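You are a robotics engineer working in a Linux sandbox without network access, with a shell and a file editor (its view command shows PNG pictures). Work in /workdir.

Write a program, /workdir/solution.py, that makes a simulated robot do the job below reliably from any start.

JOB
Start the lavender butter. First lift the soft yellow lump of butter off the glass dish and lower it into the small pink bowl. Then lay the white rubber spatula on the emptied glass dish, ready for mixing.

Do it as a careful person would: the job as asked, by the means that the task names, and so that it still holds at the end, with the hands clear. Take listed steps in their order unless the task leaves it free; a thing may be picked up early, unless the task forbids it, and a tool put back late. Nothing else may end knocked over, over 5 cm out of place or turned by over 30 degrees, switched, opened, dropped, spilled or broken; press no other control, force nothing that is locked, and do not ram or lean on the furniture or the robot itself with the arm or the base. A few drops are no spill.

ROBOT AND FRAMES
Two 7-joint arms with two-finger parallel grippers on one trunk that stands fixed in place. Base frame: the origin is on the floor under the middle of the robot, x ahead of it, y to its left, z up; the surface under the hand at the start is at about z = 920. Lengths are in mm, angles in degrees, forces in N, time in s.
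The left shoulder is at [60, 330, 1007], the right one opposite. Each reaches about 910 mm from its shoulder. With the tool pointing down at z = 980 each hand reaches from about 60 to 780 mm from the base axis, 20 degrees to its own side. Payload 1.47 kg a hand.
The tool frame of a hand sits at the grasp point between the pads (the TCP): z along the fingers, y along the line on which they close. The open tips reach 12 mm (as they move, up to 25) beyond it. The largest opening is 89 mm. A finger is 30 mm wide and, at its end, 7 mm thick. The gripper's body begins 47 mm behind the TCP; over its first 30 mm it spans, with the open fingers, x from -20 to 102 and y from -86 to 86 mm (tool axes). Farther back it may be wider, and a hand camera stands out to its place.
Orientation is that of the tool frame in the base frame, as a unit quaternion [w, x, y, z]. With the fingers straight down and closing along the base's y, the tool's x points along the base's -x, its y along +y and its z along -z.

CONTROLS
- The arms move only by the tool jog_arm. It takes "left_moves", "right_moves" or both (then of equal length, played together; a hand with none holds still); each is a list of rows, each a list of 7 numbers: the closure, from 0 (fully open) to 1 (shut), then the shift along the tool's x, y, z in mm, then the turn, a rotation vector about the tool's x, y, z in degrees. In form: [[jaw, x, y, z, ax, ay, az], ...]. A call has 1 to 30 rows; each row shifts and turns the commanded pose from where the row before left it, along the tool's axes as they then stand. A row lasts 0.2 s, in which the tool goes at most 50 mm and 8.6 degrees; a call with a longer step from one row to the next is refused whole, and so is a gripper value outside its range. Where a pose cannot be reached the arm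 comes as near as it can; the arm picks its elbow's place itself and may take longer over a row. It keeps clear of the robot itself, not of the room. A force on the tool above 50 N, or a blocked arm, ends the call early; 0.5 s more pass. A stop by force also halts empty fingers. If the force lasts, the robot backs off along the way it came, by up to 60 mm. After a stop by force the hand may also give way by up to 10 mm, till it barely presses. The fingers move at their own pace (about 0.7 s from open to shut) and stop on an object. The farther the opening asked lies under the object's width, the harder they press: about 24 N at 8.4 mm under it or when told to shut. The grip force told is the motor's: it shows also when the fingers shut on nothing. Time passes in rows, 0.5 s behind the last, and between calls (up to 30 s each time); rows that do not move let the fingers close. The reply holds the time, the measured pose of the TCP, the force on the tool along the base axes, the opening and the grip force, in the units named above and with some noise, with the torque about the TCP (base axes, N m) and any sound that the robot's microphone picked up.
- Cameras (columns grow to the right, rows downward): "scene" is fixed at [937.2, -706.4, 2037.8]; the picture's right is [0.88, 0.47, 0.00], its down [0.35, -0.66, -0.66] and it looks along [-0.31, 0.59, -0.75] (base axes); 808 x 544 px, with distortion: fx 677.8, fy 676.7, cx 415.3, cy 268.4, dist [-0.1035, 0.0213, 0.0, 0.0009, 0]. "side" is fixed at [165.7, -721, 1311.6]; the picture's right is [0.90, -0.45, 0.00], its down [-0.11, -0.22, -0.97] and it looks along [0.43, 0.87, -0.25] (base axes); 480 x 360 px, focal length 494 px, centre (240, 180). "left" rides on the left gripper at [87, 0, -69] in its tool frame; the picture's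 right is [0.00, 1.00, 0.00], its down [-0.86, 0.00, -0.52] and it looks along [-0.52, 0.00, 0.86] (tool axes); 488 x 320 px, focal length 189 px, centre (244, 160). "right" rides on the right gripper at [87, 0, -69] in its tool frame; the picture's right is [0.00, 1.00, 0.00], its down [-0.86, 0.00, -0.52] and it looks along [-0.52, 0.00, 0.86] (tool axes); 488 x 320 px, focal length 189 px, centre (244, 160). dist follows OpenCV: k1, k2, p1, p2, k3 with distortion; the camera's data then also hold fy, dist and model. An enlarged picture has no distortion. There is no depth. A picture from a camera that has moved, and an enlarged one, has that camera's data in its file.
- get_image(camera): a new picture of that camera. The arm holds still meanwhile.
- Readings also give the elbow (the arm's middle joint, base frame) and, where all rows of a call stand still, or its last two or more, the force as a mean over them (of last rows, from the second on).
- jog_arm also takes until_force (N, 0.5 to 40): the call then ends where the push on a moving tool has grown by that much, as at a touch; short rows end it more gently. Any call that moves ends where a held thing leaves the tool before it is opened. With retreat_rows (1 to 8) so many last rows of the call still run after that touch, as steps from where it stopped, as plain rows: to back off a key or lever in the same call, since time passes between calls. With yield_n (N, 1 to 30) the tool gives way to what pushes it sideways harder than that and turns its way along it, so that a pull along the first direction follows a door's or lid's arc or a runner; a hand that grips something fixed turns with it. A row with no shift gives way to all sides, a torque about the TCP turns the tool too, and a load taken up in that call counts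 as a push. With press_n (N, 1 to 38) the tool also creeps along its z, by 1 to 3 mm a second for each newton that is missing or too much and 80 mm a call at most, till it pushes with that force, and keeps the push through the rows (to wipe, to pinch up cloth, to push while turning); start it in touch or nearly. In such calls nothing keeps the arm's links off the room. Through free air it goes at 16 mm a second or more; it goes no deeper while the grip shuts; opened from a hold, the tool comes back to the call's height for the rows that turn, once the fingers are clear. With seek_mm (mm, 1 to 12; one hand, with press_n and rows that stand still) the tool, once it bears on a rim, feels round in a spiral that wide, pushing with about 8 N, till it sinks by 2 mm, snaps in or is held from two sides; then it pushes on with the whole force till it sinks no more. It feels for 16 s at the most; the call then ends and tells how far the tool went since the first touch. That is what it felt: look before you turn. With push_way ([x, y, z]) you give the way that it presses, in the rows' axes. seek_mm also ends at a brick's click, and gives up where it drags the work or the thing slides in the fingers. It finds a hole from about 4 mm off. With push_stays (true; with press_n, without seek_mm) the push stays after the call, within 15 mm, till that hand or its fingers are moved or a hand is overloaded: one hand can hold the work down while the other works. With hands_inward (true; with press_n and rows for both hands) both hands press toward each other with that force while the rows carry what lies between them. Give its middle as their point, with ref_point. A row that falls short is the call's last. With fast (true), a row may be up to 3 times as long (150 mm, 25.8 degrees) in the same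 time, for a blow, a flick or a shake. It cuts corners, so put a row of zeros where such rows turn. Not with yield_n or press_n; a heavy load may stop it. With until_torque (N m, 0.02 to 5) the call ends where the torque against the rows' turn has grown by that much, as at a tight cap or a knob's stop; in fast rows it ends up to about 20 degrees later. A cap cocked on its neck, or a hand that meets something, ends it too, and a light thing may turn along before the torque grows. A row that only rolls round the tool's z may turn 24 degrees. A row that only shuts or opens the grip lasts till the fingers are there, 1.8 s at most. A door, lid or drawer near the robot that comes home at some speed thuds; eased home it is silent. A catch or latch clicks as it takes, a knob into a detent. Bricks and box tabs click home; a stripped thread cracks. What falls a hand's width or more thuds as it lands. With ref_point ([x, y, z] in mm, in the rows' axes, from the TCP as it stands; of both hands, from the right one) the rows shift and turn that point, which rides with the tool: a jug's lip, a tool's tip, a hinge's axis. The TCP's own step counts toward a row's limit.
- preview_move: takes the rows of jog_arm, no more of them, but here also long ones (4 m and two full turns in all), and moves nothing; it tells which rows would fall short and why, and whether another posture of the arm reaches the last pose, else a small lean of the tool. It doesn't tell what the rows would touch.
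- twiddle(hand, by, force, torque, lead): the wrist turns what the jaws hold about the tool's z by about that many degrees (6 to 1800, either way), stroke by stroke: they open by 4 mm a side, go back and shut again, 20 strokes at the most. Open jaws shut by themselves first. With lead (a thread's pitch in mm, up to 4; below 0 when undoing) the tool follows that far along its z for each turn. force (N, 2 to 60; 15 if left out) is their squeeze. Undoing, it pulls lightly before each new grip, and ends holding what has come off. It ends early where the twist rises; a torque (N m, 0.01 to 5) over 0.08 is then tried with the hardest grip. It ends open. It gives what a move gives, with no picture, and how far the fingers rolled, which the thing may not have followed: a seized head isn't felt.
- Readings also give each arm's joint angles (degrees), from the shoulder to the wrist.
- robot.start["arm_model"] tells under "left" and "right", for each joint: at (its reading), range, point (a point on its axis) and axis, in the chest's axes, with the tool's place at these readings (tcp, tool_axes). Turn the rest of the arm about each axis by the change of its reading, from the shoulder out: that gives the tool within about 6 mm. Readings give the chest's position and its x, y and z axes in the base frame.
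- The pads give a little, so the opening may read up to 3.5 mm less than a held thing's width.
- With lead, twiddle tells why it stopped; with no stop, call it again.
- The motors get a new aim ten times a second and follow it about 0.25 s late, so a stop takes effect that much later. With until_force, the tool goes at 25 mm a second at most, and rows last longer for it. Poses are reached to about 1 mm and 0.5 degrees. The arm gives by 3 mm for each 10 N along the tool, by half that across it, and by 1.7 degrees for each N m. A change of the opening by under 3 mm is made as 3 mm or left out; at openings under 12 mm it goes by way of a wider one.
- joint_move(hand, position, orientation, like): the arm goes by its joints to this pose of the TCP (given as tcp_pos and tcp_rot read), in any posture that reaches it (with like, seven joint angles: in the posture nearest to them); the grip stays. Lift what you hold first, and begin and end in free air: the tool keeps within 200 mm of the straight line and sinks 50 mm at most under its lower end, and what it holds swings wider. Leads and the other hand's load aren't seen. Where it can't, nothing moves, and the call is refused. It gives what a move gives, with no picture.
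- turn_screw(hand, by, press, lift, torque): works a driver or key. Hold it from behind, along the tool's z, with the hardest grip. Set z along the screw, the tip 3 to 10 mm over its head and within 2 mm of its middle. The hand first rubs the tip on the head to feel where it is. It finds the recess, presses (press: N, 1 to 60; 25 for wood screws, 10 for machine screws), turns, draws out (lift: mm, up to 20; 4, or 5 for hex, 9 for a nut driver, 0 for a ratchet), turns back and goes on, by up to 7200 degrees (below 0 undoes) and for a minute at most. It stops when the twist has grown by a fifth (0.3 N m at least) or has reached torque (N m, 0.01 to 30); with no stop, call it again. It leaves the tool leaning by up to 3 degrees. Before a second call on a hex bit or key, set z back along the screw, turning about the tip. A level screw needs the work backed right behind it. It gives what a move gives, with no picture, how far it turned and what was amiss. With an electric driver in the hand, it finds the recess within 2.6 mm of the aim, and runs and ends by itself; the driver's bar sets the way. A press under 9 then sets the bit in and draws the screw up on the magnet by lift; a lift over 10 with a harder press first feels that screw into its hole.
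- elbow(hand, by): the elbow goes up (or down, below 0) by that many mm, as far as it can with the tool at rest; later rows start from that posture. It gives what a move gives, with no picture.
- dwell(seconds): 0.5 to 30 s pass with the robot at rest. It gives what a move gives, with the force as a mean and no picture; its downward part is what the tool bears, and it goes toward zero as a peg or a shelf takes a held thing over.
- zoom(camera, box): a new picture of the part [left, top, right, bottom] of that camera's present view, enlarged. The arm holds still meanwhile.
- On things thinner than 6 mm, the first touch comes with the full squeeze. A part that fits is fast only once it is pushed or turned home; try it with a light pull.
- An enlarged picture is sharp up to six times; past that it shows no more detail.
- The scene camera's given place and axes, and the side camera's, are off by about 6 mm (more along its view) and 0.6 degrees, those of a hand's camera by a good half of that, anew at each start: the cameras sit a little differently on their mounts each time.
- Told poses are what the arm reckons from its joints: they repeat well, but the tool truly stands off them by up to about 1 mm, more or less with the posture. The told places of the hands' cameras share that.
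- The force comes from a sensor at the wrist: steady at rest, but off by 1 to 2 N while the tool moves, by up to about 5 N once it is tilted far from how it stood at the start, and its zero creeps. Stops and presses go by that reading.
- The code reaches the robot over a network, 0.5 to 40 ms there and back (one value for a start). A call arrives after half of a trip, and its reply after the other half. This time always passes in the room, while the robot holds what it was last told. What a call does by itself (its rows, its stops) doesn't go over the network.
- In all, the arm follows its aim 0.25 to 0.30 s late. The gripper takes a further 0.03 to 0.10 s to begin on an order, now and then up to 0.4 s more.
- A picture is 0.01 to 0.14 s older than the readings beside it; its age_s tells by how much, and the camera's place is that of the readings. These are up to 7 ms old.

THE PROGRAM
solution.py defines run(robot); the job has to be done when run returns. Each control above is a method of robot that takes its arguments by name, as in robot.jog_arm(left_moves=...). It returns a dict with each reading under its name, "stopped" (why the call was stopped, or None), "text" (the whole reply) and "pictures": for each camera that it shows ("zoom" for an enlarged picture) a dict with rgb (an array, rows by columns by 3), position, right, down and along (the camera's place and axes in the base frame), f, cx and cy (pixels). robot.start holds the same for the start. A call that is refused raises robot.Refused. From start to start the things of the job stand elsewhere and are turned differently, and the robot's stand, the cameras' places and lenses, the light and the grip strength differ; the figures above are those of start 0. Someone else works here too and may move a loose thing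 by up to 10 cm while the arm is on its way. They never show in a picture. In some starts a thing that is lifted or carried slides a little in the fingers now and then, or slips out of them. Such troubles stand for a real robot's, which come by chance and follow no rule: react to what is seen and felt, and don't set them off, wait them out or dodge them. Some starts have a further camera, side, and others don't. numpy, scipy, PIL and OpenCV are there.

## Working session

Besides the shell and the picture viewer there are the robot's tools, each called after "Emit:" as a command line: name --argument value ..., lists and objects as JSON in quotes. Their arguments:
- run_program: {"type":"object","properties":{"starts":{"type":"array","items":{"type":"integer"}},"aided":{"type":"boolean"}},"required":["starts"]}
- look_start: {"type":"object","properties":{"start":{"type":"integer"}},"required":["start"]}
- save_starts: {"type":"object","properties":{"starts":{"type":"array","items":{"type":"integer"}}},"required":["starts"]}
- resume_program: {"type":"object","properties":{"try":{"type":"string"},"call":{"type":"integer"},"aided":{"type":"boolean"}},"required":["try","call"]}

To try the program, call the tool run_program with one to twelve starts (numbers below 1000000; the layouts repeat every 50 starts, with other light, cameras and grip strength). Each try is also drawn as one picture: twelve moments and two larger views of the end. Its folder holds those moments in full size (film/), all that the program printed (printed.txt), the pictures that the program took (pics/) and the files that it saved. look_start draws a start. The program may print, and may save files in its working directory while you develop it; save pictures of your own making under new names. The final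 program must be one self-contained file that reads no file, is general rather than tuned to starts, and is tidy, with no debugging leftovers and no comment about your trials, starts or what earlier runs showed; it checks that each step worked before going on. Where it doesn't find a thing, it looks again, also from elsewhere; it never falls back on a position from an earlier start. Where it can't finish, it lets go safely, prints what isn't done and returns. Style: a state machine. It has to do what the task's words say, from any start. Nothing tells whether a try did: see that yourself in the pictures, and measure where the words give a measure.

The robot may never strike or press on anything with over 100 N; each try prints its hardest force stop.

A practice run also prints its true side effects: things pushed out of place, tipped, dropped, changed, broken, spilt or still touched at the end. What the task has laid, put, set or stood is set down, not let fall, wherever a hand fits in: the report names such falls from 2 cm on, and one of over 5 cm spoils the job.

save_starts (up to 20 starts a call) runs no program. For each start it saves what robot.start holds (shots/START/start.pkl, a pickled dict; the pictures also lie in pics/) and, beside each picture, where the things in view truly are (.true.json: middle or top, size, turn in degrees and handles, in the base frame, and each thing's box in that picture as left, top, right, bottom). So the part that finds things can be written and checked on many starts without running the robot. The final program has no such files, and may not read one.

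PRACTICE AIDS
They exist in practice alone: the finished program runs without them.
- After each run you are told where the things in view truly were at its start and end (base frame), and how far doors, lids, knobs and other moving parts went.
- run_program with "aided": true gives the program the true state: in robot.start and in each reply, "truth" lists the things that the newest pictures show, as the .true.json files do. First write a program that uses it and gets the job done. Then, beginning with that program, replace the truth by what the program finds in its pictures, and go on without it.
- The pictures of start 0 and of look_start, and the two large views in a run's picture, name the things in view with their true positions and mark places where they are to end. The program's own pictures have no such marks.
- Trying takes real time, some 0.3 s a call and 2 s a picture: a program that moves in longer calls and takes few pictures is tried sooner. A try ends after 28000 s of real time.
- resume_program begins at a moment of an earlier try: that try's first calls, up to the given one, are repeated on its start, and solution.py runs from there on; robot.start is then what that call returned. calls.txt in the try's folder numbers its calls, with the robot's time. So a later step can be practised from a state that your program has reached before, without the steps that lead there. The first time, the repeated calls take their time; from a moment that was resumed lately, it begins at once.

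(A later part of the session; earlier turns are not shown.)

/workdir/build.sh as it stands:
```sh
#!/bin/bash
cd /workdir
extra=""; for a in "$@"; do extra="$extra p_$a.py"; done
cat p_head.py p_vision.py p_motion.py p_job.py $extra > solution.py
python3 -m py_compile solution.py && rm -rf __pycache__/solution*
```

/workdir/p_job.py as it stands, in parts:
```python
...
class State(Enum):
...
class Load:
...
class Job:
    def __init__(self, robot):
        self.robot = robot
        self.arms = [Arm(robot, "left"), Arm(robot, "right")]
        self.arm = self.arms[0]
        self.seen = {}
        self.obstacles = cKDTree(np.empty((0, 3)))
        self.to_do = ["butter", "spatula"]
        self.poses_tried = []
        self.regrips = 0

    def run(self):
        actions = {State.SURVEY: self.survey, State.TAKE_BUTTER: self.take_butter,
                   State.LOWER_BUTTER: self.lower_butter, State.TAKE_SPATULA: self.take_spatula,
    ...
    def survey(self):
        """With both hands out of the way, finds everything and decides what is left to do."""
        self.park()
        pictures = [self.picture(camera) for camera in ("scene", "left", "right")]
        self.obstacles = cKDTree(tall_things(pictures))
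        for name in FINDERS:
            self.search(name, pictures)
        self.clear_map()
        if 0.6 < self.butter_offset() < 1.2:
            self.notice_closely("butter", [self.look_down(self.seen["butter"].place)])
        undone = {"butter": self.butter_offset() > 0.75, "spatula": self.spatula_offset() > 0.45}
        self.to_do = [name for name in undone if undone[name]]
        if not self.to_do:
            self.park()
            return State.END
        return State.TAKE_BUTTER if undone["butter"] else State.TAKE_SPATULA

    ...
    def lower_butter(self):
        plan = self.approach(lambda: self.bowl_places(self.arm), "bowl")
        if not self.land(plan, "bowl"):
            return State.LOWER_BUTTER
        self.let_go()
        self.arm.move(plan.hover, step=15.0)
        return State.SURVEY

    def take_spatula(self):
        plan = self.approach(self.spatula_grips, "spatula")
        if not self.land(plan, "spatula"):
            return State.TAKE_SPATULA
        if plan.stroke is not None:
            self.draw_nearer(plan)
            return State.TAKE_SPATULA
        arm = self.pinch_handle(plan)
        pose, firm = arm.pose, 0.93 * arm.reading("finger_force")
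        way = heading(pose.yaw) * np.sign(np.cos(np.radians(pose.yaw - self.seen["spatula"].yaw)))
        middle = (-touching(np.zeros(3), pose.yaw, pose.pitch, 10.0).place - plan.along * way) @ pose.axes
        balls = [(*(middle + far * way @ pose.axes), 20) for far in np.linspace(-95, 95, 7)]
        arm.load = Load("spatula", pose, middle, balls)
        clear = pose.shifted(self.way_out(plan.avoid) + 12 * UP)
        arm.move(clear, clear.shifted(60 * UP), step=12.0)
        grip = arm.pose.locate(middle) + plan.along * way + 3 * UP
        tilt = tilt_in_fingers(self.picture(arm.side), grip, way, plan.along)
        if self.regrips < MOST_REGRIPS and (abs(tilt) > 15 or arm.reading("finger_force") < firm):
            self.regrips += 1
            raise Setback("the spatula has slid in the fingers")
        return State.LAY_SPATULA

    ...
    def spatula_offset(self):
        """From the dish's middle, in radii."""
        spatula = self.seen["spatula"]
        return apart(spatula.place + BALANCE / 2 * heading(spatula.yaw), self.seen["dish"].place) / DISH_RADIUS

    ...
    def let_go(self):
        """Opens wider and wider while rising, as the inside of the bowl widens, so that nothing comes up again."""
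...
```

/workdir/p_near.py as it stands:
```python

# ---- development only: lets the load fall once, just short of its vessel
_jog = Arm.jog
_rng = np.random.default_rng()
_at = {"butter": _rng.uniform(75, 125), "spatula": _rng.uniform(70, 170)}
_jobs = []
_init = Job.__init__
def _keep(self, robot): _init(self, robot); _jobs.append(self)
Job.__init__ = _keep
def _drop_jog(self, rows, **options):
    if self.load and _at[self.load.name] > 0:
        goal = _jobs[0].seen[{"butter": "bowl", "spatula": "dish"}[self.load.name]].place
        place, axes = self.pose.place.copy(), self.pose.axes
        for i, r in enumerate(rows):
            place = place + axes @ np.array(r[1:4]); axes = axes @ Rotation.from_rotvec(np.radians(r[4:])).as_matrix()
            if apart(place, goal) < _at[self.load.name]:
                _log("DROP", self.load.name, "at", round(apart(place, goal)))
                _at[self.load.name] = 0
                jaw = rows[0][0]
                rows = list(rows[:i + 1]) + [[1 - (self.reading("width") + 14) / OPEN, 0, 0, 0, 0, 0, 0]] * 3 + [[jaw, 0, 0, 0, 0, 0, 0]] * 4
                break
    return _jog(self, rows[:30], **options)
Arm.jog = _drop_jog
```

View /workdir/v.png

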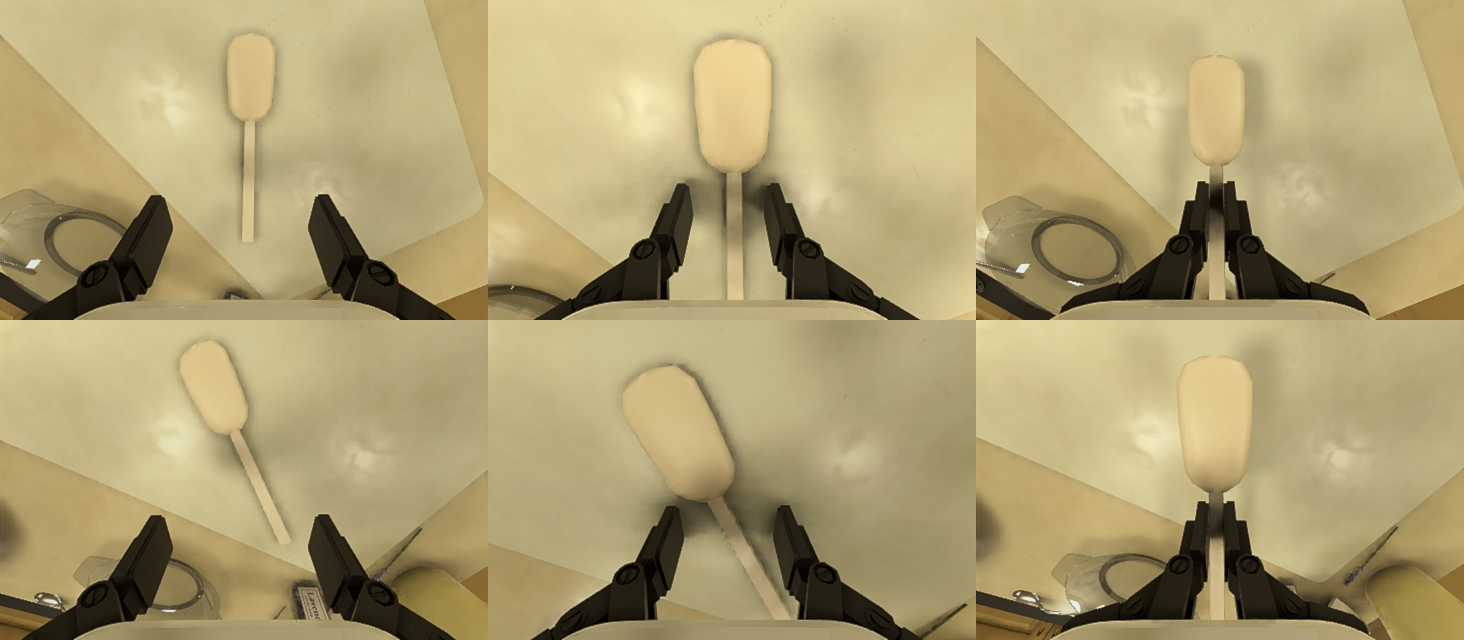

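Emit:
run_program --starts '[40,41,42,43,44,45,46,47,48,49]'

```text
start 40: the program ran to its end; ended at 292 s after 143 calls; force stops 0; side effects: none; picture: runs/033_start40/film.png
truly, at the start (base frame, mm): butter lump middle [436.0, -26.0, 938.0]; pink bowl top [484.0, 208.0, 927.0], turned 90.0 degrees; rubber spatula middle [762.0, 27.0, 928.0], turned 136.0 degrees; glass dish middle [435.0, -24.0, 935.0], turned 76.0 degrees; small bowl middle [484.0, 208.0, 957.0], turned 90.0 degrees; teaspoon middle [325.0, 67.0, 928.0], turned -83.0 degrees; jar cap middle [525.0, -209.0, 1032.0], turned 117.0 degrees; corn cob middle [428.0, 498.0, 1077.0], turned -90.0 degrees; chicken drumstick middle [579.0, 446.0, 1066.0]; lavender sprig middle [423.0, -212.0, 924.0], turned -176.0 degrees; corn cob middle [504.0, 526.0, 1076.0], turned 90.0 degrees; lavender jar middle [525.0, -209.0, 976.0], turned 117.0 degrees; dish towel middle [449.0, -304.0, 938.0], its own corners [[524.0, -267.0, 934.0], [523.0, -338.0, 927.0], [542.0, -337.0, 939.0], [554.0, -290.0, 926.0]], 20% lying open; grill plate middle [542.0, 528.0, 1048.0], turned 90.0 degrees; chicken thigh middle [652.0, 441.0, 1065.0]
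truly, at the end (base frame, mm): butter lump middle [504.0, 209.0, 945.0]; pink bowl top [488.0, 210.0, 927.0], turned 88.0 degrees; rubber spatula middle [439.0, -24.0, 953.0], turned 170.0 degrees; glass dish middle [435.0, -24.0, 935.0], turned 79.0 degrees; corn cob middle [428.0, 498.0, 1077.0], turned -90.0 degrees; corn cob middle [504.0, 526.0, 1076.0], turned 90.0 degrees; grill plate middle [542.0, 528.0, 1048.0], turned 90.0 degrees; chicken drumstick middle [579.0, 446.0, 1066.0]; chicken thigh middle [603.0, 618.0, 1066.0]; chicken thigh middle [652.0, 441.0, 1065.0]; electric grill middle [542.0, 528.0, 980.0], turned 90.0 degrees; chicken drumstick middle [659.0, 552.0, 1066.0]; dish towel middle [449.0, -304.0, 938.0], its own corners [[524.0, -267.0, 934.0], [523.0, -338.0, 927.0], [542.0, -337.0, 939.0], [554.0, -290.0, 926.0]], 20% lying open; jar cap middle [525.0, -209.0, 1032.0], turned 117.0 degrees; large mug middle [626.0, -360.0, 982.0], turned -54.0 degrees; small bowl middle [488.0, 210.0, 957.0], turned 88.0 degrees
TAKE_SPATULA: the fingers closed on no spatula
LAY_SPATULA: the spatula slipped out of the fingers

start 41: the program ran to its end; ended at 156 s after 99 calls; force stops 0; side effects: none; picture: runs/033_start41/film.png
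truly, at the start (base frame, mm): butter lump middle [536.0, -76.0, 938.0]; pink bowl top [584.0, 158.0, 927.0], turned 90.0 degrees; rubber spatula middle [801.0, -112.0, 928.0], turned 27.0 degrees; glass dish middle [535.0, -74.0, 935.0], turned 76.0 degrees; jar cap middle [625.0, -259.0, 1032.0], turned 117.0 degrees; teaspoon middle [425.0, 17.0, 928.0], turned -83.0 degrees; lavender sprig middle [523.0, -262.0, 924.0], turned -176.0 degrees; corn cob middle [528.0, 448.0, 1077.0], turned -90.0 degrees; small bowl middle [584.0, 158.0, 957.0], turned 90.0 degrees; lavender jar middle [625.0, -259.0, 976.0], turned 117.0 degrees; dish towel middle [549.0, -354.0, 938.0], its own corners [[624.0, -317.0, 934.0], [623.0, -388.0, 927.0], [642.0, -387.0, 939.0], [654.0, -339.0, 926.0]], 20% lying open; corn cob middle [604.0, 476.0, 1076.0], turned 90.0 degrees; chicken drumstick middle [679.0, 397.0, 1066.0]
truly, at the end (base frame, mm): butter lump middle [584.0, 176.0, 948.0]; pink bowl top [581.0, 157.0, 927.0], turned 92.0 degrees; rubber spatula middle [525.0, -75.0, 953.0], turned 31.0 degrees; glass dish middle [536.0, -74.0, 935.0], turned 76.0 degrees; corn cob middle [528.0, 448.0, 1077.0], turned -90.0 degrees; corn cob middle [604.0, 476.0, 1076.0], turned 90.0 degrees; grill plate middle [642.0, 478.0, 1048.0], turned 90.0 degrees; chicken drumstick middle [679.0, 397.0, 1066.0]; dish towel middle [549.0, -354.0, 938.0], its own corners [[624.0, -317.0, 934.0], [623.0, -388.0, 927.0], [642.0, -387.0, 939.0], [654.0, -339.0, 926.0]], 20% lying open; chicken thigh middle [702.0, 568.0, 1066.0]; jar cap middle [625.0, -259.0, 1032.0], turned 117.0 degrees; electric grill middle [642.0, 478.0, 980.0], turned 90.0 degrees; lavender sprig middle [523.0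, -262.0, 924.0], turned -176.0 degrees; chicken drumstick middle [759.0, 503.0, 1066.0]; chicken thigh middle [752.0, 391.0, 1065.0]

start 42: the program ran to its end; ended at 112 s after 70 calls; force stops 0; side effects: rubber spatula was let fall 3 cm into its place; picture: runs/033_start42/film.png
truly, at the start (base frame, mm): butter lump middle [486.0, -76.0, 938.0]; pink bowl top [515.0, 168.0, 927.0], turned -65.0 degrees; rubber spatula middle [743.0, 130.0, 928.0], turned -50.0 degrees; glass dish middle [485.0, -74.0, 935.0], turned 76.0 degrees; teaspoon middle [375.0, 17.0, 928.0], turned -83.0 degrees; jar cap middle [575.0, -259.0, 1032.0], turned 117.0 degrees; corn cob middle [478.0, 448.0, 1077.0], turned -90.0 degrees; small bowl middle [515.0, 168.0, 957.0], turned -65.0 degrees; lavender sprig middle [473.0, -262.0, 924.0], turned -176.0 degrees; lavender jar middle [575.0, -259.0, 976.0], turned 117.0 degrees
truly, at the end (base frame, mm): butter lump middle [516.0, 167.0, 943.0]; pink bowl top [514.0, 168.0, 927.0], turned -64.0 degrees; rubber spatula middle [464.0, -61.0, 953.0], turned -46.0 degrees; glass dish middle [485.0, -74.0, 935.0], turned 76.0 degrees; corn cob middle [478.0, 448.0, 1077.0], turned -90.0 degrees; corn cob middle [554.0, 476.0, 1076.0], turned 90.0 degrees; grill plate middle [592.0, 478.0, 1048.0], turned 90.0 degrees; chicken drumstick middle [629.0, 396.0, 1066.0]; chicken thigh middle [653.0, 568.0, 1066.0]; jar cap middle [575.0, -259.0, 1032.0], turned 117.0 degrees; dish towel middle [499.0, -354.0, 938.0], its own corners [[574.0, -317.0, 934.0], [573.0, -388.0, 927.0], [592.0, -387.0, 939.0], [604.0, -340.0, 926.0]], 20% lying open; electric grill middle [592.0, 478.0, 980.0], turned 90.0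 degrees; chicken drumstick middle [709.0, 502.0, 1066.0]; chicken thigh middle [702.0, 391.0, 1065.0]; lavender sprig middle [473.0, -262.0, 924.0], turned -176.0 degrees; lavender jar middle [575.0, -259.0, 976.0], turned 117.0 degrees
LAY_SPATULA: the spatula slipped out of the fingers

start 43: the program ran to its end; ended at 114 s after 74 calls; force stops 0; side effects: none; picture: runs/033_start43/film.png
truly, at the start (base frame, mm): butter lump middle [486.0, -76.0, 938.0]; pink bowl top [520.0, 154.0, 927.0], turned -169.0 degrees; rubber spatula middle [793.0, 116.0, 928.0], turned -146.0 degrees; glass dish middle [485.0, -74.0, 935.0], turned 76.0 degrees; small bowl middle [520.0, 154.0, 957.0], turned -169.0 degrees; teaspoon middle [375.0, 17.0, 928.0], turned -83.0 degrees; jar cap middle [575.0, -259.0, 1032.0], turned 117.0 degrees; corn cob middle [478.0, 448.0, 1077.0], turned -90.0 degrees; lavender sprig middle [473.0, -262.0, 924.0], turned -176.0 degrees; lavender jar middle [575.0, -259.0, 976.0], turned 117.0 degrees; corn cob middle [554.0, 476.0, 1076.0], turned 90.0 degrees; chicken drumstick middle [629.0, 396.0, 1066.0]; dish towel middle [499.0, -354.0, 938.0], its own corners [[574.0, -317.0, 934.0], [573.0, -388.0, 927.0], [592.0, -387.0, 939.0], [604.0, -340.0, 926.0]], 20% lying open; grill plate middle [592.0, 478.0, 1048.0], turned 90.0 degrees; chicken thigh middle [702.0, 391.0, 1065.0]
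truly, at the end (base frame, mm): butter lump middle [518.0, 152.0, 942.0]; rubber spatula middle [486.0, -74.0, 953.0], turned 140.0 degrees; glass dish middle [485.0, -74.0, 935.0], turned 76.0 degrees; corn cob middle [478.0, 448.0, 1077.0], turned -90.0 degrees; corn cob middle [554.0, 476.0, 1076.0], turned 90.0 degrees; grill plate middle [592.0, 478.0, 1048.0], turned 90.0 degrees; chicken drumstick middle [629.0, 396.0, 1066.0]; chicken thigh middle [653.0, 568.0, 1066.0]; jar cap middle [575.0, -259.0, 1032.0], turned 117.0 degrees; dish towel middle [499.0, -354.0, 938.0], its own corners [[574.0, -317.0, 934.0], [573.0, -388.0, 927.0], [592.0, -387.0, 939.0], [604.0, -340.0, 926.0]], 20% lying open; electric grill middle [592.0, 478.0, 980.0], turned 90.0 degrees; chicken drumstick middle [709.0, 502.0, 1066.0]; chicken thigh middle [702.0, 391.0, 1065.0]; lavender sprig middle [473.0, -262.0, 924.0], turned -176.0 degrees; lavender jar middle [575.0, -259.0, 976.0], turned 117.0 degrees; large mug middle [676.0, -410.0, 982.0], turned -54.0 degrees

start 44: the program ran to its end; ended at 156 s after 107 calls; force stops 0; side effects: none; picture: runs/033_start44/film.png
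truly, at the start (base frame, mm): butter lump middle [554.0, -115.0, 938.0]; pink bowl top [584.0, 158.0, 927.0], turned 90.0 degrees; rubber spatula middle [772.0, 28.0, 928.0], turned 44.0 degrees; glass dish middle [553.0, -113.0, 935.0], turned 92.0 degrees; teaspoon middle [425.0, 17.0, 928.0], turned -83.0 degrees; jar cap middle [625.0, -259.0, 1032.0], turned 117.0 degrees; lavender sprig middle [523.0, -262.0, 924.0], turned -176.0 degrees; lavender jar middle [625.0, -259.0, 976.0], turned 117.0 degrees; dish towel middle [549.0, -354.0, 938.0], its own corners [[624.0, -317.0, 934.0], [623.0, -388.0, 927.0], [642.0, -387.0, 939.0], [654.0, -340.0, 926.0]], 20% lying open; small bowl middle [584.0, 158.0, 957.0], turned 90.0 degrees; corn cob middle [528.0, 448.0, 1077.0], turned -90.0 degrees
truly, at the end (base frame, mm): butter lump middle [581.0, 154.0, 942.0]; pink bowl top [582.0, 157.0, 927.0], turned 91.0 degrees; rubber spatula middle [538.0, -104.0, 953.0], turned 20.0 degrees; glass dish middle [553.0, -113.0, 935.0], turned 92.0 degrees; corn cob middle [528.0, 448.0, 1077.0], turned -90.0 degrees; corn cob middle [604.0, 476.0, 1076.0], turned 90.0 degrees; grill plate middle [642.0, 478.0, 1048.0], turned 90.0 degrees; chicken drumstick middle [679.0, 396.0, 1066.0]; dish towel middle [549.0, -354.0, 938.0], its own corners [[624.0, -317.0, 934.0], [623.0, -388.0, 927.0], [642.0, -387.0, 939.0], [654.0, -340.0, 926.0]], 20% lying open; chicken thigh middle [703.0, 568.0, 1066.0]; jar cap middle [625.0, -259.0, 1032.0], turned 117.0 degrees; electric grill middle [642.0, 478.0, 980.0], turned 90.0 degrees; lavender sprig middle [523.0, -262.0, 924.0], turned -176.0 degrees; chicken drumstick middle [759.0, 502.0, 1066.0]; chicken thigh middle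 [752.0, 391.0, 1065.0]

start 45: the program ran to its end; ended at 114 s after 73 calls; force stops 0; side effects: none; picture: runs/033_start45/film.png
truly, at the start (base frame, mm): butter lump middle [436.0, -26.0, 938.0]; pink bowl top [461.0, 209.0, 927.0], turned 149.0 degrees; rubber spatula middle [743.0, -81.0, 928.0], turned 12.0 degrees; glass dish middle [435.0, -24.0, 935.0], turned 76.0 degrees; jar cap middle [525.0, -209.0, 1032.0], turned 117.0 degrees; teaspoon middle [325.0, 67.0, 928.0], turned -83.0 degrees; small bowl middle [461.0, 209.0, 957.0], turned 149.0 degrees; lavender sprig middle [423.0, -212.0, 924.0], turned -176.0 degrees; lavender jar middle [525.0, -209.0, 976.0], turned 117.0 degrees; dish towel middle [449.0, -304.0, 938.0], its own corners [[524.0, -267.0, 934.0], [523.0, -338.0, 927.0], [542.0, -337.0, 939.0], [554.0, -289.0, 926.0]], 20% lying open
truly, at the end (base frame, mm): butter lump middle [458.0, 205.0, 942.0]; pink bowl top [461.0, 208.0, 927.0], turned 149.0 degrees; rubber spatula middle [436.0, -27.0, 953.0], turned 40.0 degrees; glass dish middle [435.0, -24.0, 935.0], turned 76.0 degrees; corn cob middle [428.0, 498.0, 1077.0], turned -90.0 degrees; corn cob middle [504.0, 526.0, 1076.0], turned 90.0 degrees; grill plate middle [542.0, 528.0, 1048.0], turned 90.0 degrees; chicken drumstick middle [579.0, 447.0, 1066.0]; chicken thigh middle [602.0, 618.0, 1066.0]; chicken thigh middle [652.0, 441.0, 1065.0]; electric grill middle [542.0, 528.0, 980.0], turned 90.0 degrees; chicken drumstick middle [659.0, 552.0, 1066.0]; dish towel middle [449.0, -304.0, 938.0], its own corners [[524.0, -267.0, 934.0], [523.0, -338.0, 927.0], [542.0, -337.0, 939.0], [554.0, -289.0, 926.0]], 20% lying open; jar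 cap middle [525.0, -209.0, 1032.0], turned 117.0 degrees; large mug middle [626.0, -360.0, 982.0], turned -54.0 degrees; small bowl middle [461.0, 208.0, 957.0], turned 149.0 degrees

start 46: the program ran to its end; ended at 121 s after 76 calls; force stops 0; side effects: none; picture: runs/033_start46/film.png
truly, at the start (base frame, mm): butter lump middle [486.0, -76.0, 938.0]; pink bowl top [504.0, 183.0, 927.0], turned -73.0 degrees; rubber spatula middle [745.0, 173.0, 928.0], turned -177.0 degrees; glass dish middle [485.0, -74.0, 935.0], turned 76.0 degrees; small bowl middle [504.0, 183.0, 957.0], turned -73.0 degrees; corn cob middle [478.0, 448.0, 1077.0], turned -90.0 degrees; teaspoon middle [375.0, 17.0, 928.0], turned -83.0 degrees; corn cob middle [554.0, 476.0, 1076.0], turned 90.0 degrees; chicken drumstick middle [629.0, 396.0, 1066.0]; jar cap middle [575.0, -259.0, 1032.0], turned 117.0 degrees; grill plate middle [592.0, 478.0, 1048.0], turned 90.0 degrees; lavender sprig middle [473.0, -262.0, 924.0], turned -176.0 degrees; chicken thigh middle [702.0, 391.0, 1065.0]; lavender jar middle [575.0, -259.0, 976.0], turned 117.0 degrees
truly, at the end (base frame, mm): butter lump middle [504.0, 184.0, 944.0]; rubber spatula middle [489.0, -72.0, 953.0], turned 150.0 degrees; glass dish middle [485.0, -74.0, 935.0], turned 76.0 degrees; corn cob middle [478.0, 448.0, 1077.0], turned -90.0 degrees; corn cob middle [554.0, 476.0, 1076.0], turned 90.0 degrees; grill plate middle [592.0, 478.0, 1048.0], turned 90.0 degrees; chicken drumstick middle [629.0, 396.0, 1066.0]; chicken thigh middle [653.0, 568.0, 1066.0]; jar cap middle [575.0, -259.0, 1032.0], turned 117.0 degrees; dish towel middle [499.0, -354.0, 938.0], its own corners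 [[574.0, -317.0, 934.0], [573.0, -388.0, 927.0], [592.0, -387.0, 939.0], [604.0, -340.0, 926.0]], 20% lying open; electric grill middle [592.0, 478.0, 980.0], turned 90.0 degrees; chicken drumstick middle [709.0, 502.0, 1066.0]; chicken thigh middle [702.0, 391.0, 1065.0]; lavender sprig middle [473.0, -262.0, 924.0], turned -176.0 degrees; lavender jar middle [575.0, -259.0, 976.0], turned 117.0 degrees; large mug middle [676.0, -410.0, 982.0], turned -54.0 degrees
truly, parts that move: grill dial turns from 0 (shut) to 230 (open) degrees: 0 at the start, 0 to 0 on the way, 0 at the end

start 47: the program ran to its end; ended at 168 s after 105 calls; force stops 0; side effects: none; picture: runs/033_start47/film.png
truly, at the start (base frame, mm): butter lump middle [486.0, -76.0, 938.0]; pink bowl top [510.0, 177.0, 927.0], turned -95.0 degrees; rubber spatula middle [762.0, -5.0, 928.0], turned -141.0 degrees; glass dish middle [485.0, -74.0, 935.0], turned 76.0 degrees; teaspoon middle [375.0, 17.0, 928.0], turned -83.0 degrees; small bowl middle [510.0, 177.0, 957.0], turned -95.0 degrees; jar cap middle [575.0, -259.0, 1032.0], turned 117.0 degrees; lavender sprig middle [473.0, -262.0, 924.0], turned -176.0 degrees; corn cob middle [478.0, 448.0, 1077.0], turned -90.0 degrees; lavender jar middle [575.0, -259.0, 976.0], turned 117.0 degrees
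truly, at the end (base frame, mm): butter lump middle [518.0, 169.0, 946.0]; pink bowl top [510.0, 176.0, 927.0], turned -96.0 degrees; rubber spatula middle [482.0, -78.0, 954.0], turned -151.0 degrees; glass dish middle [485.0, -74.0, 935.0], turned 76.0 degrees; corn cob middle [478.0, 448.0, 1077.0], turned -90.0 degrees; corn cob middle [554.0, 476.0, 1076.0], turned 90.0 degrees; grill plate middle [592.0, 478.0, 1048.0], turned 90.0 degrees; chicken drumstick middle [629.0, 397.0, 1066.0]; chicken thigh middle [652.0, 568.0, 1066.0]; jar cap middle [575.0, -259.0, 1032.0], turned 117.0 degrees; dish towel middle [499.0, -354.0, 938.0], its own corners [[574.0, -317.0, 934.0], [573.0, -388.0, 927.0], [592.0, -387.0, 939.0], [604.0, -339.0, 926.0]], 20% lying open; electric grill middle [592.0, 478.0, 980.0], turned 90.0 degrees; chicken drumstick middle [709.0, 502.0, 1066.0]; chicken thigh middle [702.0, 391.0, 1065.0]; lavender sprig middle [473.0, -262.0, 924.0], turned -176.0 degrees; lavender jar middle [575.0, -259.0, 976.0], turned 117.0 degrees
TAKE_SPATULA: the spatula slipped out of the fingers

start 48: the program ran to its end; ended at 112 s after 73 calls; force stops 0; side effects: none; picture: runs/033_start48/film.png
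truly, at the start (base frame, mm): butter lump middle [436.0, -26.0, 938.0]; pink bowl top [461.0, 198.0, 927.0], turned -175.0 degrees; rubber spatula middle [732.0, 197.0, 928.0], turned 10.0 degrees; glass dish middle [435.0, -24.0, 935.0], turned 76.0 degrees; small bowl middle [461.0, 198.0, 957.0], turned -175.0 degrees; jar cap middle [525.0, -209.0, 1032.0], turned 117.0 degrees; corn cob middle [428.0, 498.0, 1077.0], turned -90.0 degrees; teaspoon middle [325.0, 67.0, 928.0], turned -83.0 degrees; lavender sprig middle [423.0, -212.0, 924.0], turned -176.0 degrees; chicken drumstick middle [579.0, 446.0, 1066.0]; corn cob middle [504.0, 526.0, 1076.0], turned 90.0 degrees; lavender jar middle [525.0, -209.0, 976.0], turned 117.0 degrees; dish towel middle [449.0, -304.0, 938.0], its own corners [[524.0, -267.0, 934.0], [523.0, -338.0, 927.0], [542.0, -337.0, 939.0], [554.0, -290.0, 926.0]], 20% lying open; grill plate middle [542.0, 528.0, 1048.0], turned 90.0 degrees; chicken thigh middle [652.0, 441.0, 1065.0]
truly, at the end (base frame, mm): butter lump middle [468.0, 206.0, 943.0]; rubber spatula middle [437.0, -15.0, 953.0], turned -42.0 degrees; glass dish middle [435.0, -25.0, 935.0], turned 76.0 degrees; corn cob middle [428.0, 498.0, 1077.0], turned -90.0 degrees; corn cob middle [504.0, 526.0, 1076.0], turned 90.0 degrees; grill plate middle [542.0, 528.0, 1048.0], turned 90.0 degrees; chicken drumstick middle [579.0, 446.0, 1066.0]; chicken thigh middle [603.0, 618.0, 1066.0]; chicken thigh middle [652.0, 441.0, 1065.0]; electric grill middle [542.0, 528.0, 980.0], turned 90.0 degrees; chicken drumstick middle [659.0, 552.0, 1066.0]; dish towel middle [449.0, -304.0, 938.0], its own corners [[524.0, -267.0, 934.0], [523.0, -338.0, 927.0], [542.0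, -337.0, 939.0], [554.0, -290.0, 926.0]], 20% lying open; jar cap middle [525.0, -209.0, 1032.0], turned 117.0 degrees; large mug middle [626.0, -360.0, 982.0], turned -54.0 degrees; small bowl middle [464.0, 201.0, 957.0], turned -177.0 degrees; lavender jar middle [525.0, -209.0, 976.0], turned 117.0 degrees
truly, parts that move: grill dial turns from 0 (shut) to 230 (open) degrees: 0 at the start, 0 to 0 on the way, 0 at the end

start 49: the program ran to its end; ended at 126 s after 76 calls; force stops 0; side effects: none; picture: runs/033_start49/film.png
truly, at the start (base frame, mm): butter lump middle [536.0, -26.0, 938.0]; pink bowl top [542.0, 187.0, 927.0], turned 91.0 degrees; rubber spatula middle [768.0, 38.0, 928.0], turned -79.0 degrees; glass dish middle [535.0, -24.0, 935.0], turned 76.0 degrees; jar cap middle [625.0, -209.0, 1032.0], turned 117.0 degrees; teaspoon middle [425.0, 67.0, 928.0], turned -83.0 degrees; small bowl middle [542.0, 187.0, 957.0], turned 91.0 degrees; lavender sprig middle [523.0, -212.0, 924.0], turned -176.0 degrees; lavender jar middle [625.0, -209.0, 976.0], turned 117.0 degrees; dish towel middle [549.0, -304.0, 938.0], its own corners [[624.0, -267.0, 934.0], [623.0, -338.0, 927.0], [642.0, -337.0, 939.0], [654.0, -290.0, 926.0]], 20% lying open; corn cob middle [528.0, 498.0, 1077.0], turned -90.0 degrees; corn cob middle [604.0, 526.0, 1076.0], turned 90.0 degrees
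truly, at the end (base frame, mm): butter lump middle [550.0, 188.0, 943.0]; rubber spatula middle [539.0, -22.0, 953.0], turned -41.0 degrees; glass dish middle [535.0, -24.0, 935.0], turned 76.0 degrees; corn cob middle [528.0, 498.0, 1077.0], turned -90.0 degrees; corn cob middle [604.0, 526.0, 1076.0], turned 90.0 degrees; grill plate middle [642.0, 528.0, 1048.0], turned 90.0 degrees; chicken drumstick middle [679.0, 446.0, 1066.0]; dish towel middle [549.0, -304.0, 938.0], its own corners [[624.0, -267.0, 934.0], [623.0, -338.0, 927.0], [642.0, -337.0, 939.0], [654.0, -290.0, 926.0]], 20% lying open; chicken thigh middle [703.0, 618.0, 1066.0]; electric grill middle [642.0, 528.0, 980.0], turned 90.0 degrees; jar cap middle [625.0, -209.0, 1032.0], turned 117.0 degrees; chicken thigh middle [752.0, 441.0, 1065.0]; chicken drumstick middle [759.0, 552.0, 1066.0]
```

View /workdir/runs/033_start42/film.png

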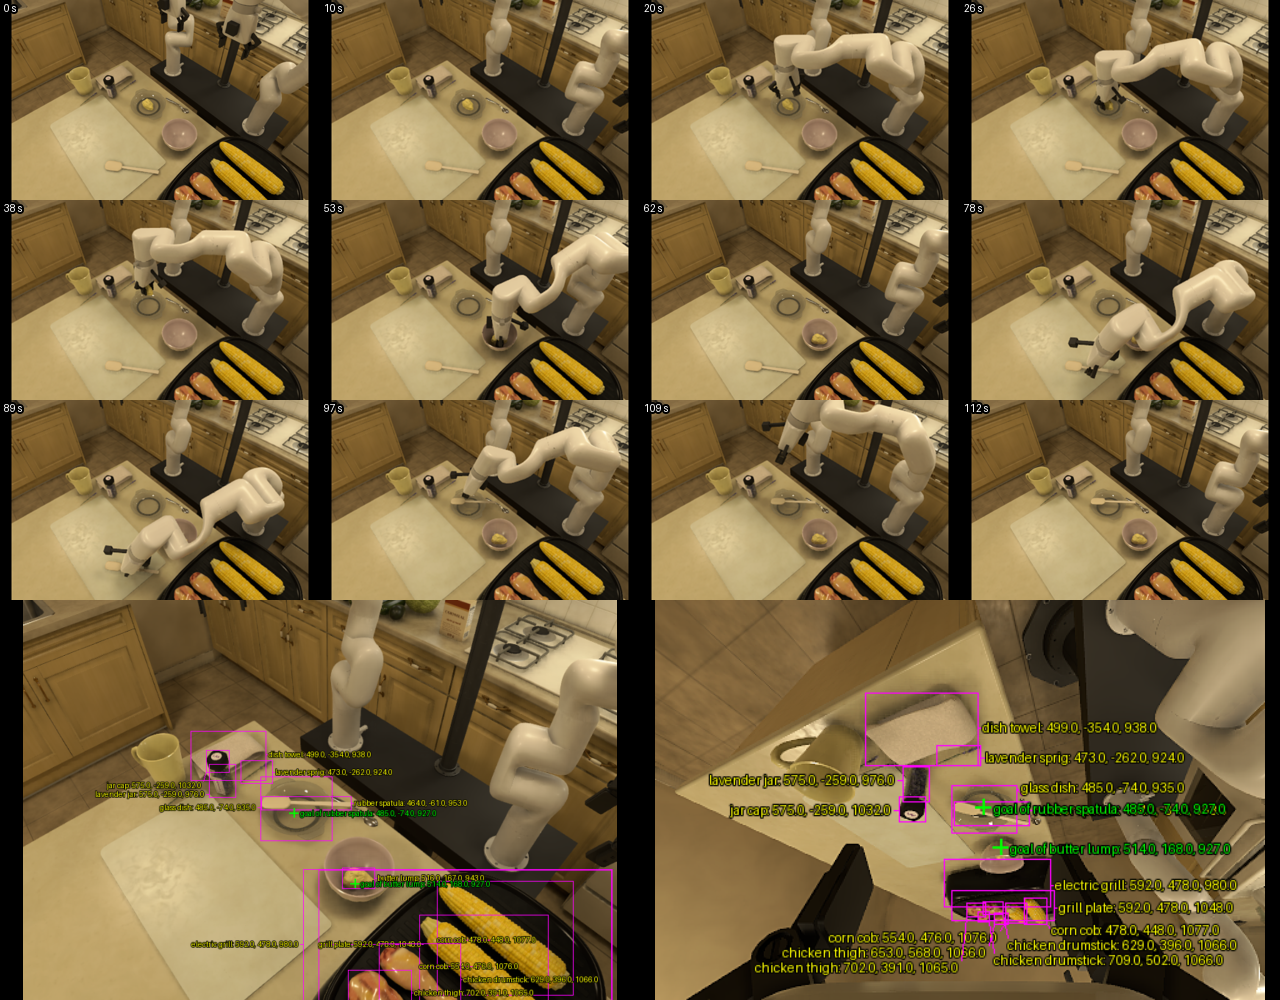

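View /workdir/runs/033_start40/film.png

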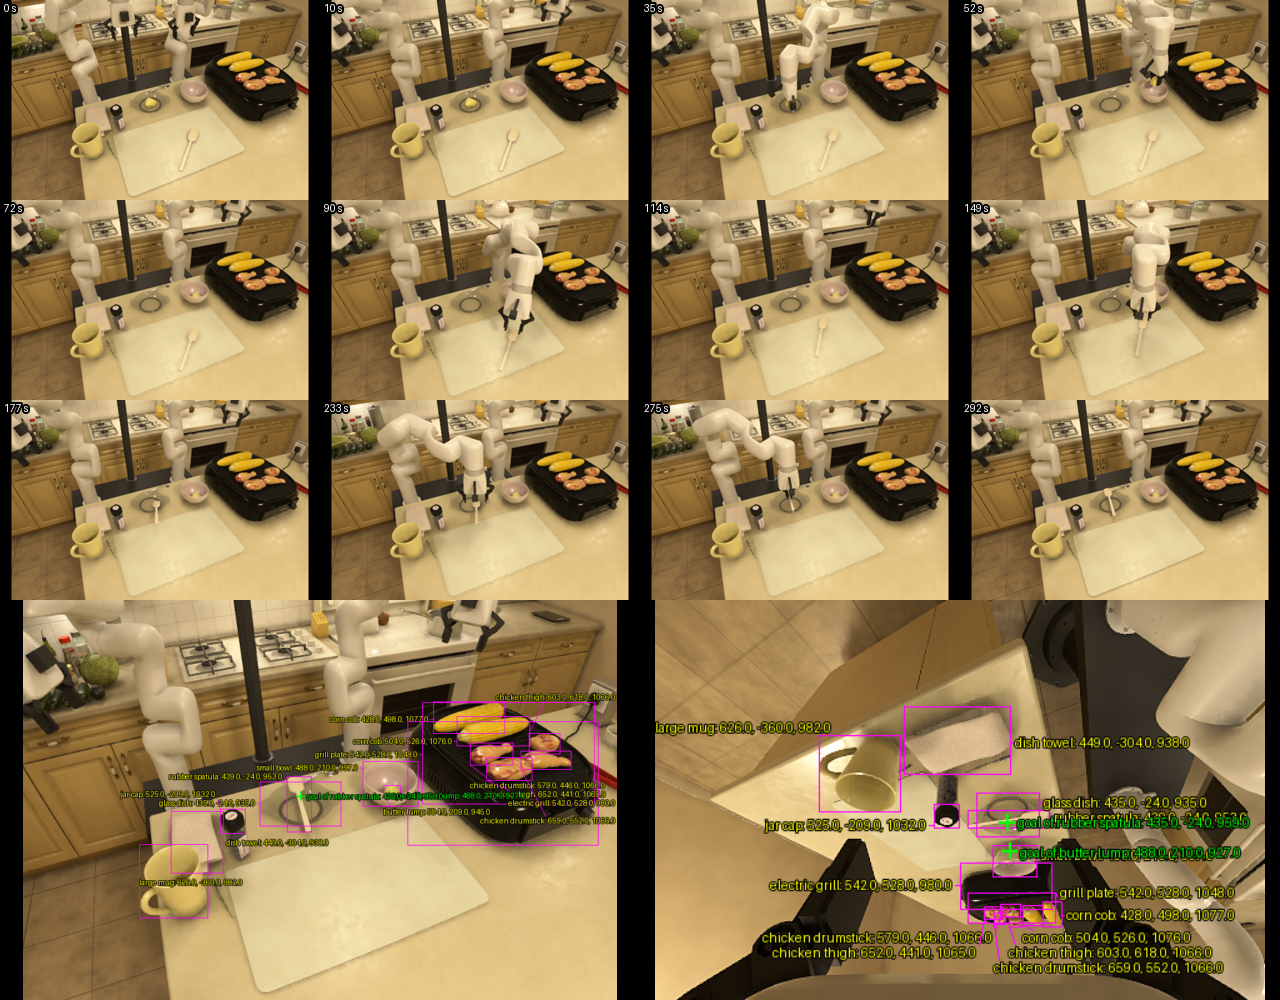

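```bash
cd /workdir; tail -18 runs/033_start42/calls.txt | tr '\n' ';'
```

```text
53 90.8 s jog_arm;54 90.8 s get_image;55 97.2 s jog_arm;56 98.4 s jog_arm;57 99.5 s jog_arm;58 100.7 s jog_arm;59 101.6 s jog_arm;60 102.7 s jog_arm;61 103.7 s jog_arm;62 104.8 s jog_arm;63 105.7 s jog_arm;64 106.7 s jog_arm;65 108.6 s jog_arm;66 111.1 s joint_move;67 112.3 s jog_arm;68 112.3 s get_image;69 112.3 s get_image;70 112.3 s get_image;
```

```bash
cd /workdir; cp p_job.py bak/p_job_30of30.py; python3 - <<'E'
s=open('p_job.py').read()
def rep(a,b):
    global s
    assert s.count(a)==1,a
    s=s.replace(a,b)
rep('''        self.regrips = 0

''','''        self.regrips = 0
        self.laid = False       # whether the spatula was last set down on the dish, rather than lost on the way

''')
rep('''"spatula": self.spatula_offset() > 0.45}''','''"spatula": not self.laid or self.spatula_offset() > 0.45}''')
rep('''        arm.load = Load("spatula", pose, middle, balls)
''','''        arm.load, self.laid = Load("spatula", pose, middle, balls), False
''')
rep('''        self.let_go()
        return State.SURVEY
''','''        self.let_go()
        self.laid = True
        return State.SURVEY
''')
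open('p_job.py','w').write(s)
n=open('p_near.py').read().replace('_at = {"butter": _rng.uniform(75, 125), "spatula": _rng.uniform(70, 170)}','_at = {"butter": 0, "spatula": _rng.uniform(22, 50)}')
open('p_over.py','w').write(n)
E
./build.sh dev over; awk 'length>120{print FILENAME": "FNR": "length}' p_job.py
```

```text
(no output)
```

Emit:
run_program --starts '[492,455,482,495]' --aided true

```text
start 492: the program ran to its end; ended at 178 s after 110 calls; force stops 0; side effects: spatula was dropped, not set down; rubber spatula was let fall 10 cm into its place; picture: runs/034_start492/film.png
truly, at the start (base frame, mm): butter lump middle [486.0, -76.0, 938.0]; pink bowl top [515.0, 168.0, 927.0], turned -65.0 degrees; rubber spatula middle [743.0, 131.0, 928.0], turned -50.0 degrees; glass dish middle [485.0, -74.0, 935.0], turned 76.0 degrees; teaspoon middle [375.0, 17.0, 928.0], turned -83.0 degrees; jar cap middle [575.0, -259.0, 1032.0], turned 117.0 degrees; lavender sprig middle [473.0, -262.0, 924.0], turned -176.0 degrees; small bowl middle [515.0, 168.0, 957.0], turned -65.0 degrees; lavender jar middle [575.0, -259.0, 976.0], turned 117.0 degrees; corn cob middle [478.0, 448.0, 1077.0], turned -90.0 degrees
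truly, at the end (base frame, mm): butter lump middle [512.0, 180.0, 943.0]; pink bowl top [516.0, 172.0, 927.0], turned -63.0 degrees; rubber spatula middle [485.0, -71.0, 953.0], turned -53.0 degrees; glass dish middle [485.0, -74.0, 935.0], turned 76.0 degrees; corn cob middle [478.0, 448.0, 1077.0], turned -90.0 degrees; corn cob middle [554.0, 476.0, 1076.0], turned 90.0 degrees; grill plate middle [592.0, 478.0, 1048.0], turned 90.0 degrees; chicken drumstick middle [629.0, 397.0, 1066.0]; chicken thigh middle [652.0, 568.0, 1066.0]; jar cap middle [575.0, -259.0, 1032.0], turned 117.0 degrees; dish towel middle [499.0, -354.0, 938.0], its own corners [[574.0, -317.0, 934.0], [573.0, -388.0, 927.0], [592.0, -387.0, 939.0], [604.0, -339.0, 926.0]], 20% lying open; electric grill middle [592.0, 478.0, 980.0], turned 90.0 degrees; chicken drumstick middle [709.0, 502.0, 1066.0]; chicken thigh middle [702.0, 391.0, 1065.0]; lavender sprig middle [473.0, -262.0, 924.0], turned -176.0 degrees; lavender jar middle [575.0, -259.0, 976.0], turned 117.0 degrees
LAY_SPATULA: the spatula slipped out of the fingers

start 455: the program ran to its end; ended at 176 s after 110 calls; force stops 0; side effects: none; picture: runs/034_start455/film.png
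truly, at the start (base frame, mm): butter lump middle [466.0, -10.0, 938.0]; pink bowl top [484.0, 208.0, 927.0], turned 90.0 degrees; rubber spatula middle [648.0, -109.0, 928.0], turned 118.0 degrees; glass dish middle [465.0, -8.0, 935.0], turned 84.0 degrees; small bowl middle [484.0, 208.0, 957.0], turned 90.0 degrees; teaspoon middle [325.0, 67.0, 928.0], turned -83.0 degrees; jar cap middle [525.0, -209.0, 1032.0], turned 117.0 degrees; corn cob middle [428.0, 498.0, 1077.0], turned -90.0 degrees; lavender sprig middle [423.0, -212.0, 924.0], turned -176.0 degrees; lavender jar middle [525.0, -209.0, 976.0], turned 117.0 degrees; chicken drumstick middle [579.0, 447.0, 1066.0]; corn cob middle [504.0, 526.0, 1076.0], turned 90.0 degrees; dish towel middle [449.0, -304.0, 938.0], its own corners [[524.0, -267.0, 934.0], [523.0, -338.0, 927.0], [542.0, -337.0, 939.0], [554.0, -289.0, 926.0]], 20% lying open; chicken thigh middle [652.0, 441.0, 1065.0]; grill plate middle [542.0, 528.0, 1048.0], turned 90.0 degrees
truly, at the end (base frame, mm): butter lump middle [480.0, 199.0, 943.0]; pink bowl top [483.0, 207.0, 927.0], turned 90.0 degrees; rubber spatula middle [459.0, -10.0, 954.0], turned 140.0 degrees; glass dish middle [465.0, -8.0, 935.0], turned 83.0 degrees; corn cob middle [428.0, 498.0, 1077.0], turned -90.0 degrees; corn cob middle [504.0, 526.0, 1076.0], turned 90.0 degrees; grill plate middle [542.0, 528.0, 1048.0], turned 90.0 degrees; chicken drumstick middle [579.0, 447.0, 1066.0]; chicken thigh middle [602.0, 618.0, 1066.0]; chicken thigh middle [652.0, 441.0, 1065.0]; electric grill middle [542.0, 528.0, 980.0], turned 90.0 degrees; chicken drumstick middle [659.0, 552.0, 1066.0]; dish towel middle [449.0, -304.0, 938.0], its own corners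 [[524.0, -267.0, 934.0], [523.0, -338.0, 927.0], [542.0, -337.0, 939.0], [554.0, -289.0, 926.0]], 20% lying open; jar cap middle [525.0, -209.0, 1032.0], turned 117.0 degrees; large mug middle [626.0, -360.0, 982.0], turned -54.0 degrees; small bowl middle [483.0, 207.0, 957.0], turned 90.0 degrees
LAY_SPATULA: the spatula slipped out of the fingers

start 482: the program ran to its end; ended at 172 s after 110 calls; force stops 0; side effects: none; picture: runs/034_start482/film.png
truly, at the start (base frame, mm): butter lump middle [486.0, -76.0, 938.0]; pink bowl top [498.0, 193.0, 927.0], turned 88.0 degrees; rubber spatula middle [728.0, 103.0, 928.0], turned 43.0 degrees; glass dish middle [485.0, -74.0, 935.0], turned 76.0 degrees; jar cap middle [575.0, -259.0, 1032.0], turned 117.0 degrees; teaspoon middle [375.0, 17.0, 928.0], turned -83.0 degrees; corn cob middle [478.0, 448.0, 1077.0], turned -90.0 degrees; lavender sprig middle [473.0, -262.0, 924.0], turned -176.0 degrees; small bowl middle [498.0, 193.0, 957.0], turned 88.0 degrees; lavender jar middle [575.0, -259.0, 976.0], turned 117.0 degrees; corn cob middle [554.0, 476.0, 1076.0], turned 90.0 degrees; chicken drumstick middle [629.0, 396.0, 1066.0]; dish towel middle [499.0, -354.0, 938.0], its own corners [[574.0, -317.0, 934.0], [573.0, -388.0, 927.0], [592.0, -387.0, 939.0], [604.0, -340.0, 926.0]], 20% lying open; grill plate middle [592.0, 478.0, 1048.0], turned 90.0 degrees
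truly, at the end (base frame, mm): butter lump middle [505.0, 180.0, 950.0]; pink bowl top [498.0, 195.0, 927.0], turned 87.0 degrees; rubber spatula middle [485.0, -74.0, 953.0], turned -30.0 degrees; glass dish middle [485.0, -74.0, 935.0], turned 76.0 degrees; corn cob middle [478.0, 448.0, 1077.0], turned -90.0 degrees; corn cob middle [554.0, 476.0, 1076.0], turned 90.0 degrees; grill plate middle [592.0, 478.0, 1048.0], turned 90.0 degrees; chicken drumstick middle [629.0, 396.0, 1066.0]; chicken thigh middle [653.0, 568.0, 1066.0]; jar cap middle [575.0, -259.0, 1032.0], turned 117.0 degrees; dish towel middle [499.0, -354.0, 938.0], its own corners [[574.0, -317.0, 934.0], [573.0, -388.0, 927.0], [592.0, -387.0, 939.0], [604.0, -340.0, 926.0]], 20% lying open; electric grill middle [592.0, 478.0, 980.0], turned 90.0 degrees; chicken drumstick middle [709.0, 502.0, 1066.0]; chicken thigh middle [702.0, 391.0, 1065.0]; lavender sprig middle [473.0, -262.0, 924.0], turned -176.0 degrees; lavender jar middle [575.0, -259.0, 976.0], turned 117.0 degrees
LAY_SPATULA: the spatula slipped out of the fingers

start 495: the program ran to its end; ended at 192 s after 115 calls; force stops 0; side effects: rubber spatula was let fall 4 cm into its place; picture: runs/034_start495/film.png
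truly, at the start (base frame, mm): butter lump middle [436.0, -26.0, 938.0]; pink bowl top [461.0, 209.0, 927.0], turned 149.0 degrees; rubber spatula middle [743.0, -81.0, 928.0], turned 12.0 degrees; glass dish middle [435.0, -24.0, 935.0], turned 76.0 degrees; jar cap middle [525.0, -209.0, 1032.0], turned 117.0 degrees; lavender jar middle [525.0, -209.0, 976.0], turned 117.0 degrees; lavender sprig middle [423.0, -212.0, 924.0], turned -176.0 degrees; small bowl middle [461.0, 209.0, 957.0], turned 149.0 degrees; teaspoon middle [325.0, 67.0, 928.0], turned -83.0 degrees; corn cob middle [428.0, 498.0, 1077.0], turned -90.0 degrees; dish towel middle [449.0, -304.0, 938.0], its own corners [[524.0, -267.0, 934.0], [523.0, -338.0, 927.0], [542.0, -337.0, 939.0], [554.0, -290.0, 926.0]], 20% lying open; chicken drumstick middle [579.0, 446.0, 1066.0]; corn cob middle [504.0, 526.0, 1076.0], turned 90.0 degrees; lavender sprig middle [633.0, -275.0, 924.0], turned -170.0 degrees; large mug middle [626.0, -360.0, 982.0], turned -54.0 degrees; grill plate middle [542.0, 528.0, 1048.0], turned 90.0 degrees
truly, at the end (base frame, mm): butter lump middle [470.0, 211.0, 943.0]; pink bowl top [464.0, 211.0, 927.0], turned 150.0 degrees; rubber spatula middle [434.0, -28.0, 953.0], turned 39.0 degrees; glass dish middle [435.0, -24.0, 935.0], turned 76.0 degrees; corn cob middle [428.0, 498.0, 1077.0], turned -90.0 degrees; corn cob middle [504.0, 526.0, 1076.0], turned 90.0 degrees; grill plate middle [542.0, 528.0, 1048.0], turned 90.0 degrees; chicken drumstick middle [579.0, 446.0, 1066.0]; chicken thigh middle [603.0, 618.0, 1066.0]; chicken thigh middle [652.0, 441.0, 1065.0]; electric grill middle [542.0, 528.0, 980.0], turned 90.0 degrees; chicken drumstick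 middle [659.0, 552.0, 1066.0]; dish towel middle [449.0, -304.0, 938.0], its own corners [[524.0, -267.0, 934.0], [523.0, -338.0, 927.0], [542.0, -337.0, 939.0], [554.0, -290.0, 926.0]], 20% lying open; jar cap middle [525.0, -209.0, 1032.0], turned 117.0 degrees; large mug middle [626.0, -360.0, 982.0], turned -54.0 degrees; small bowl middle [464.0, 211.0, 957.0], turned 150.0 degrees
LAY_SPATULA: the spatula slipped out of the fingers
```

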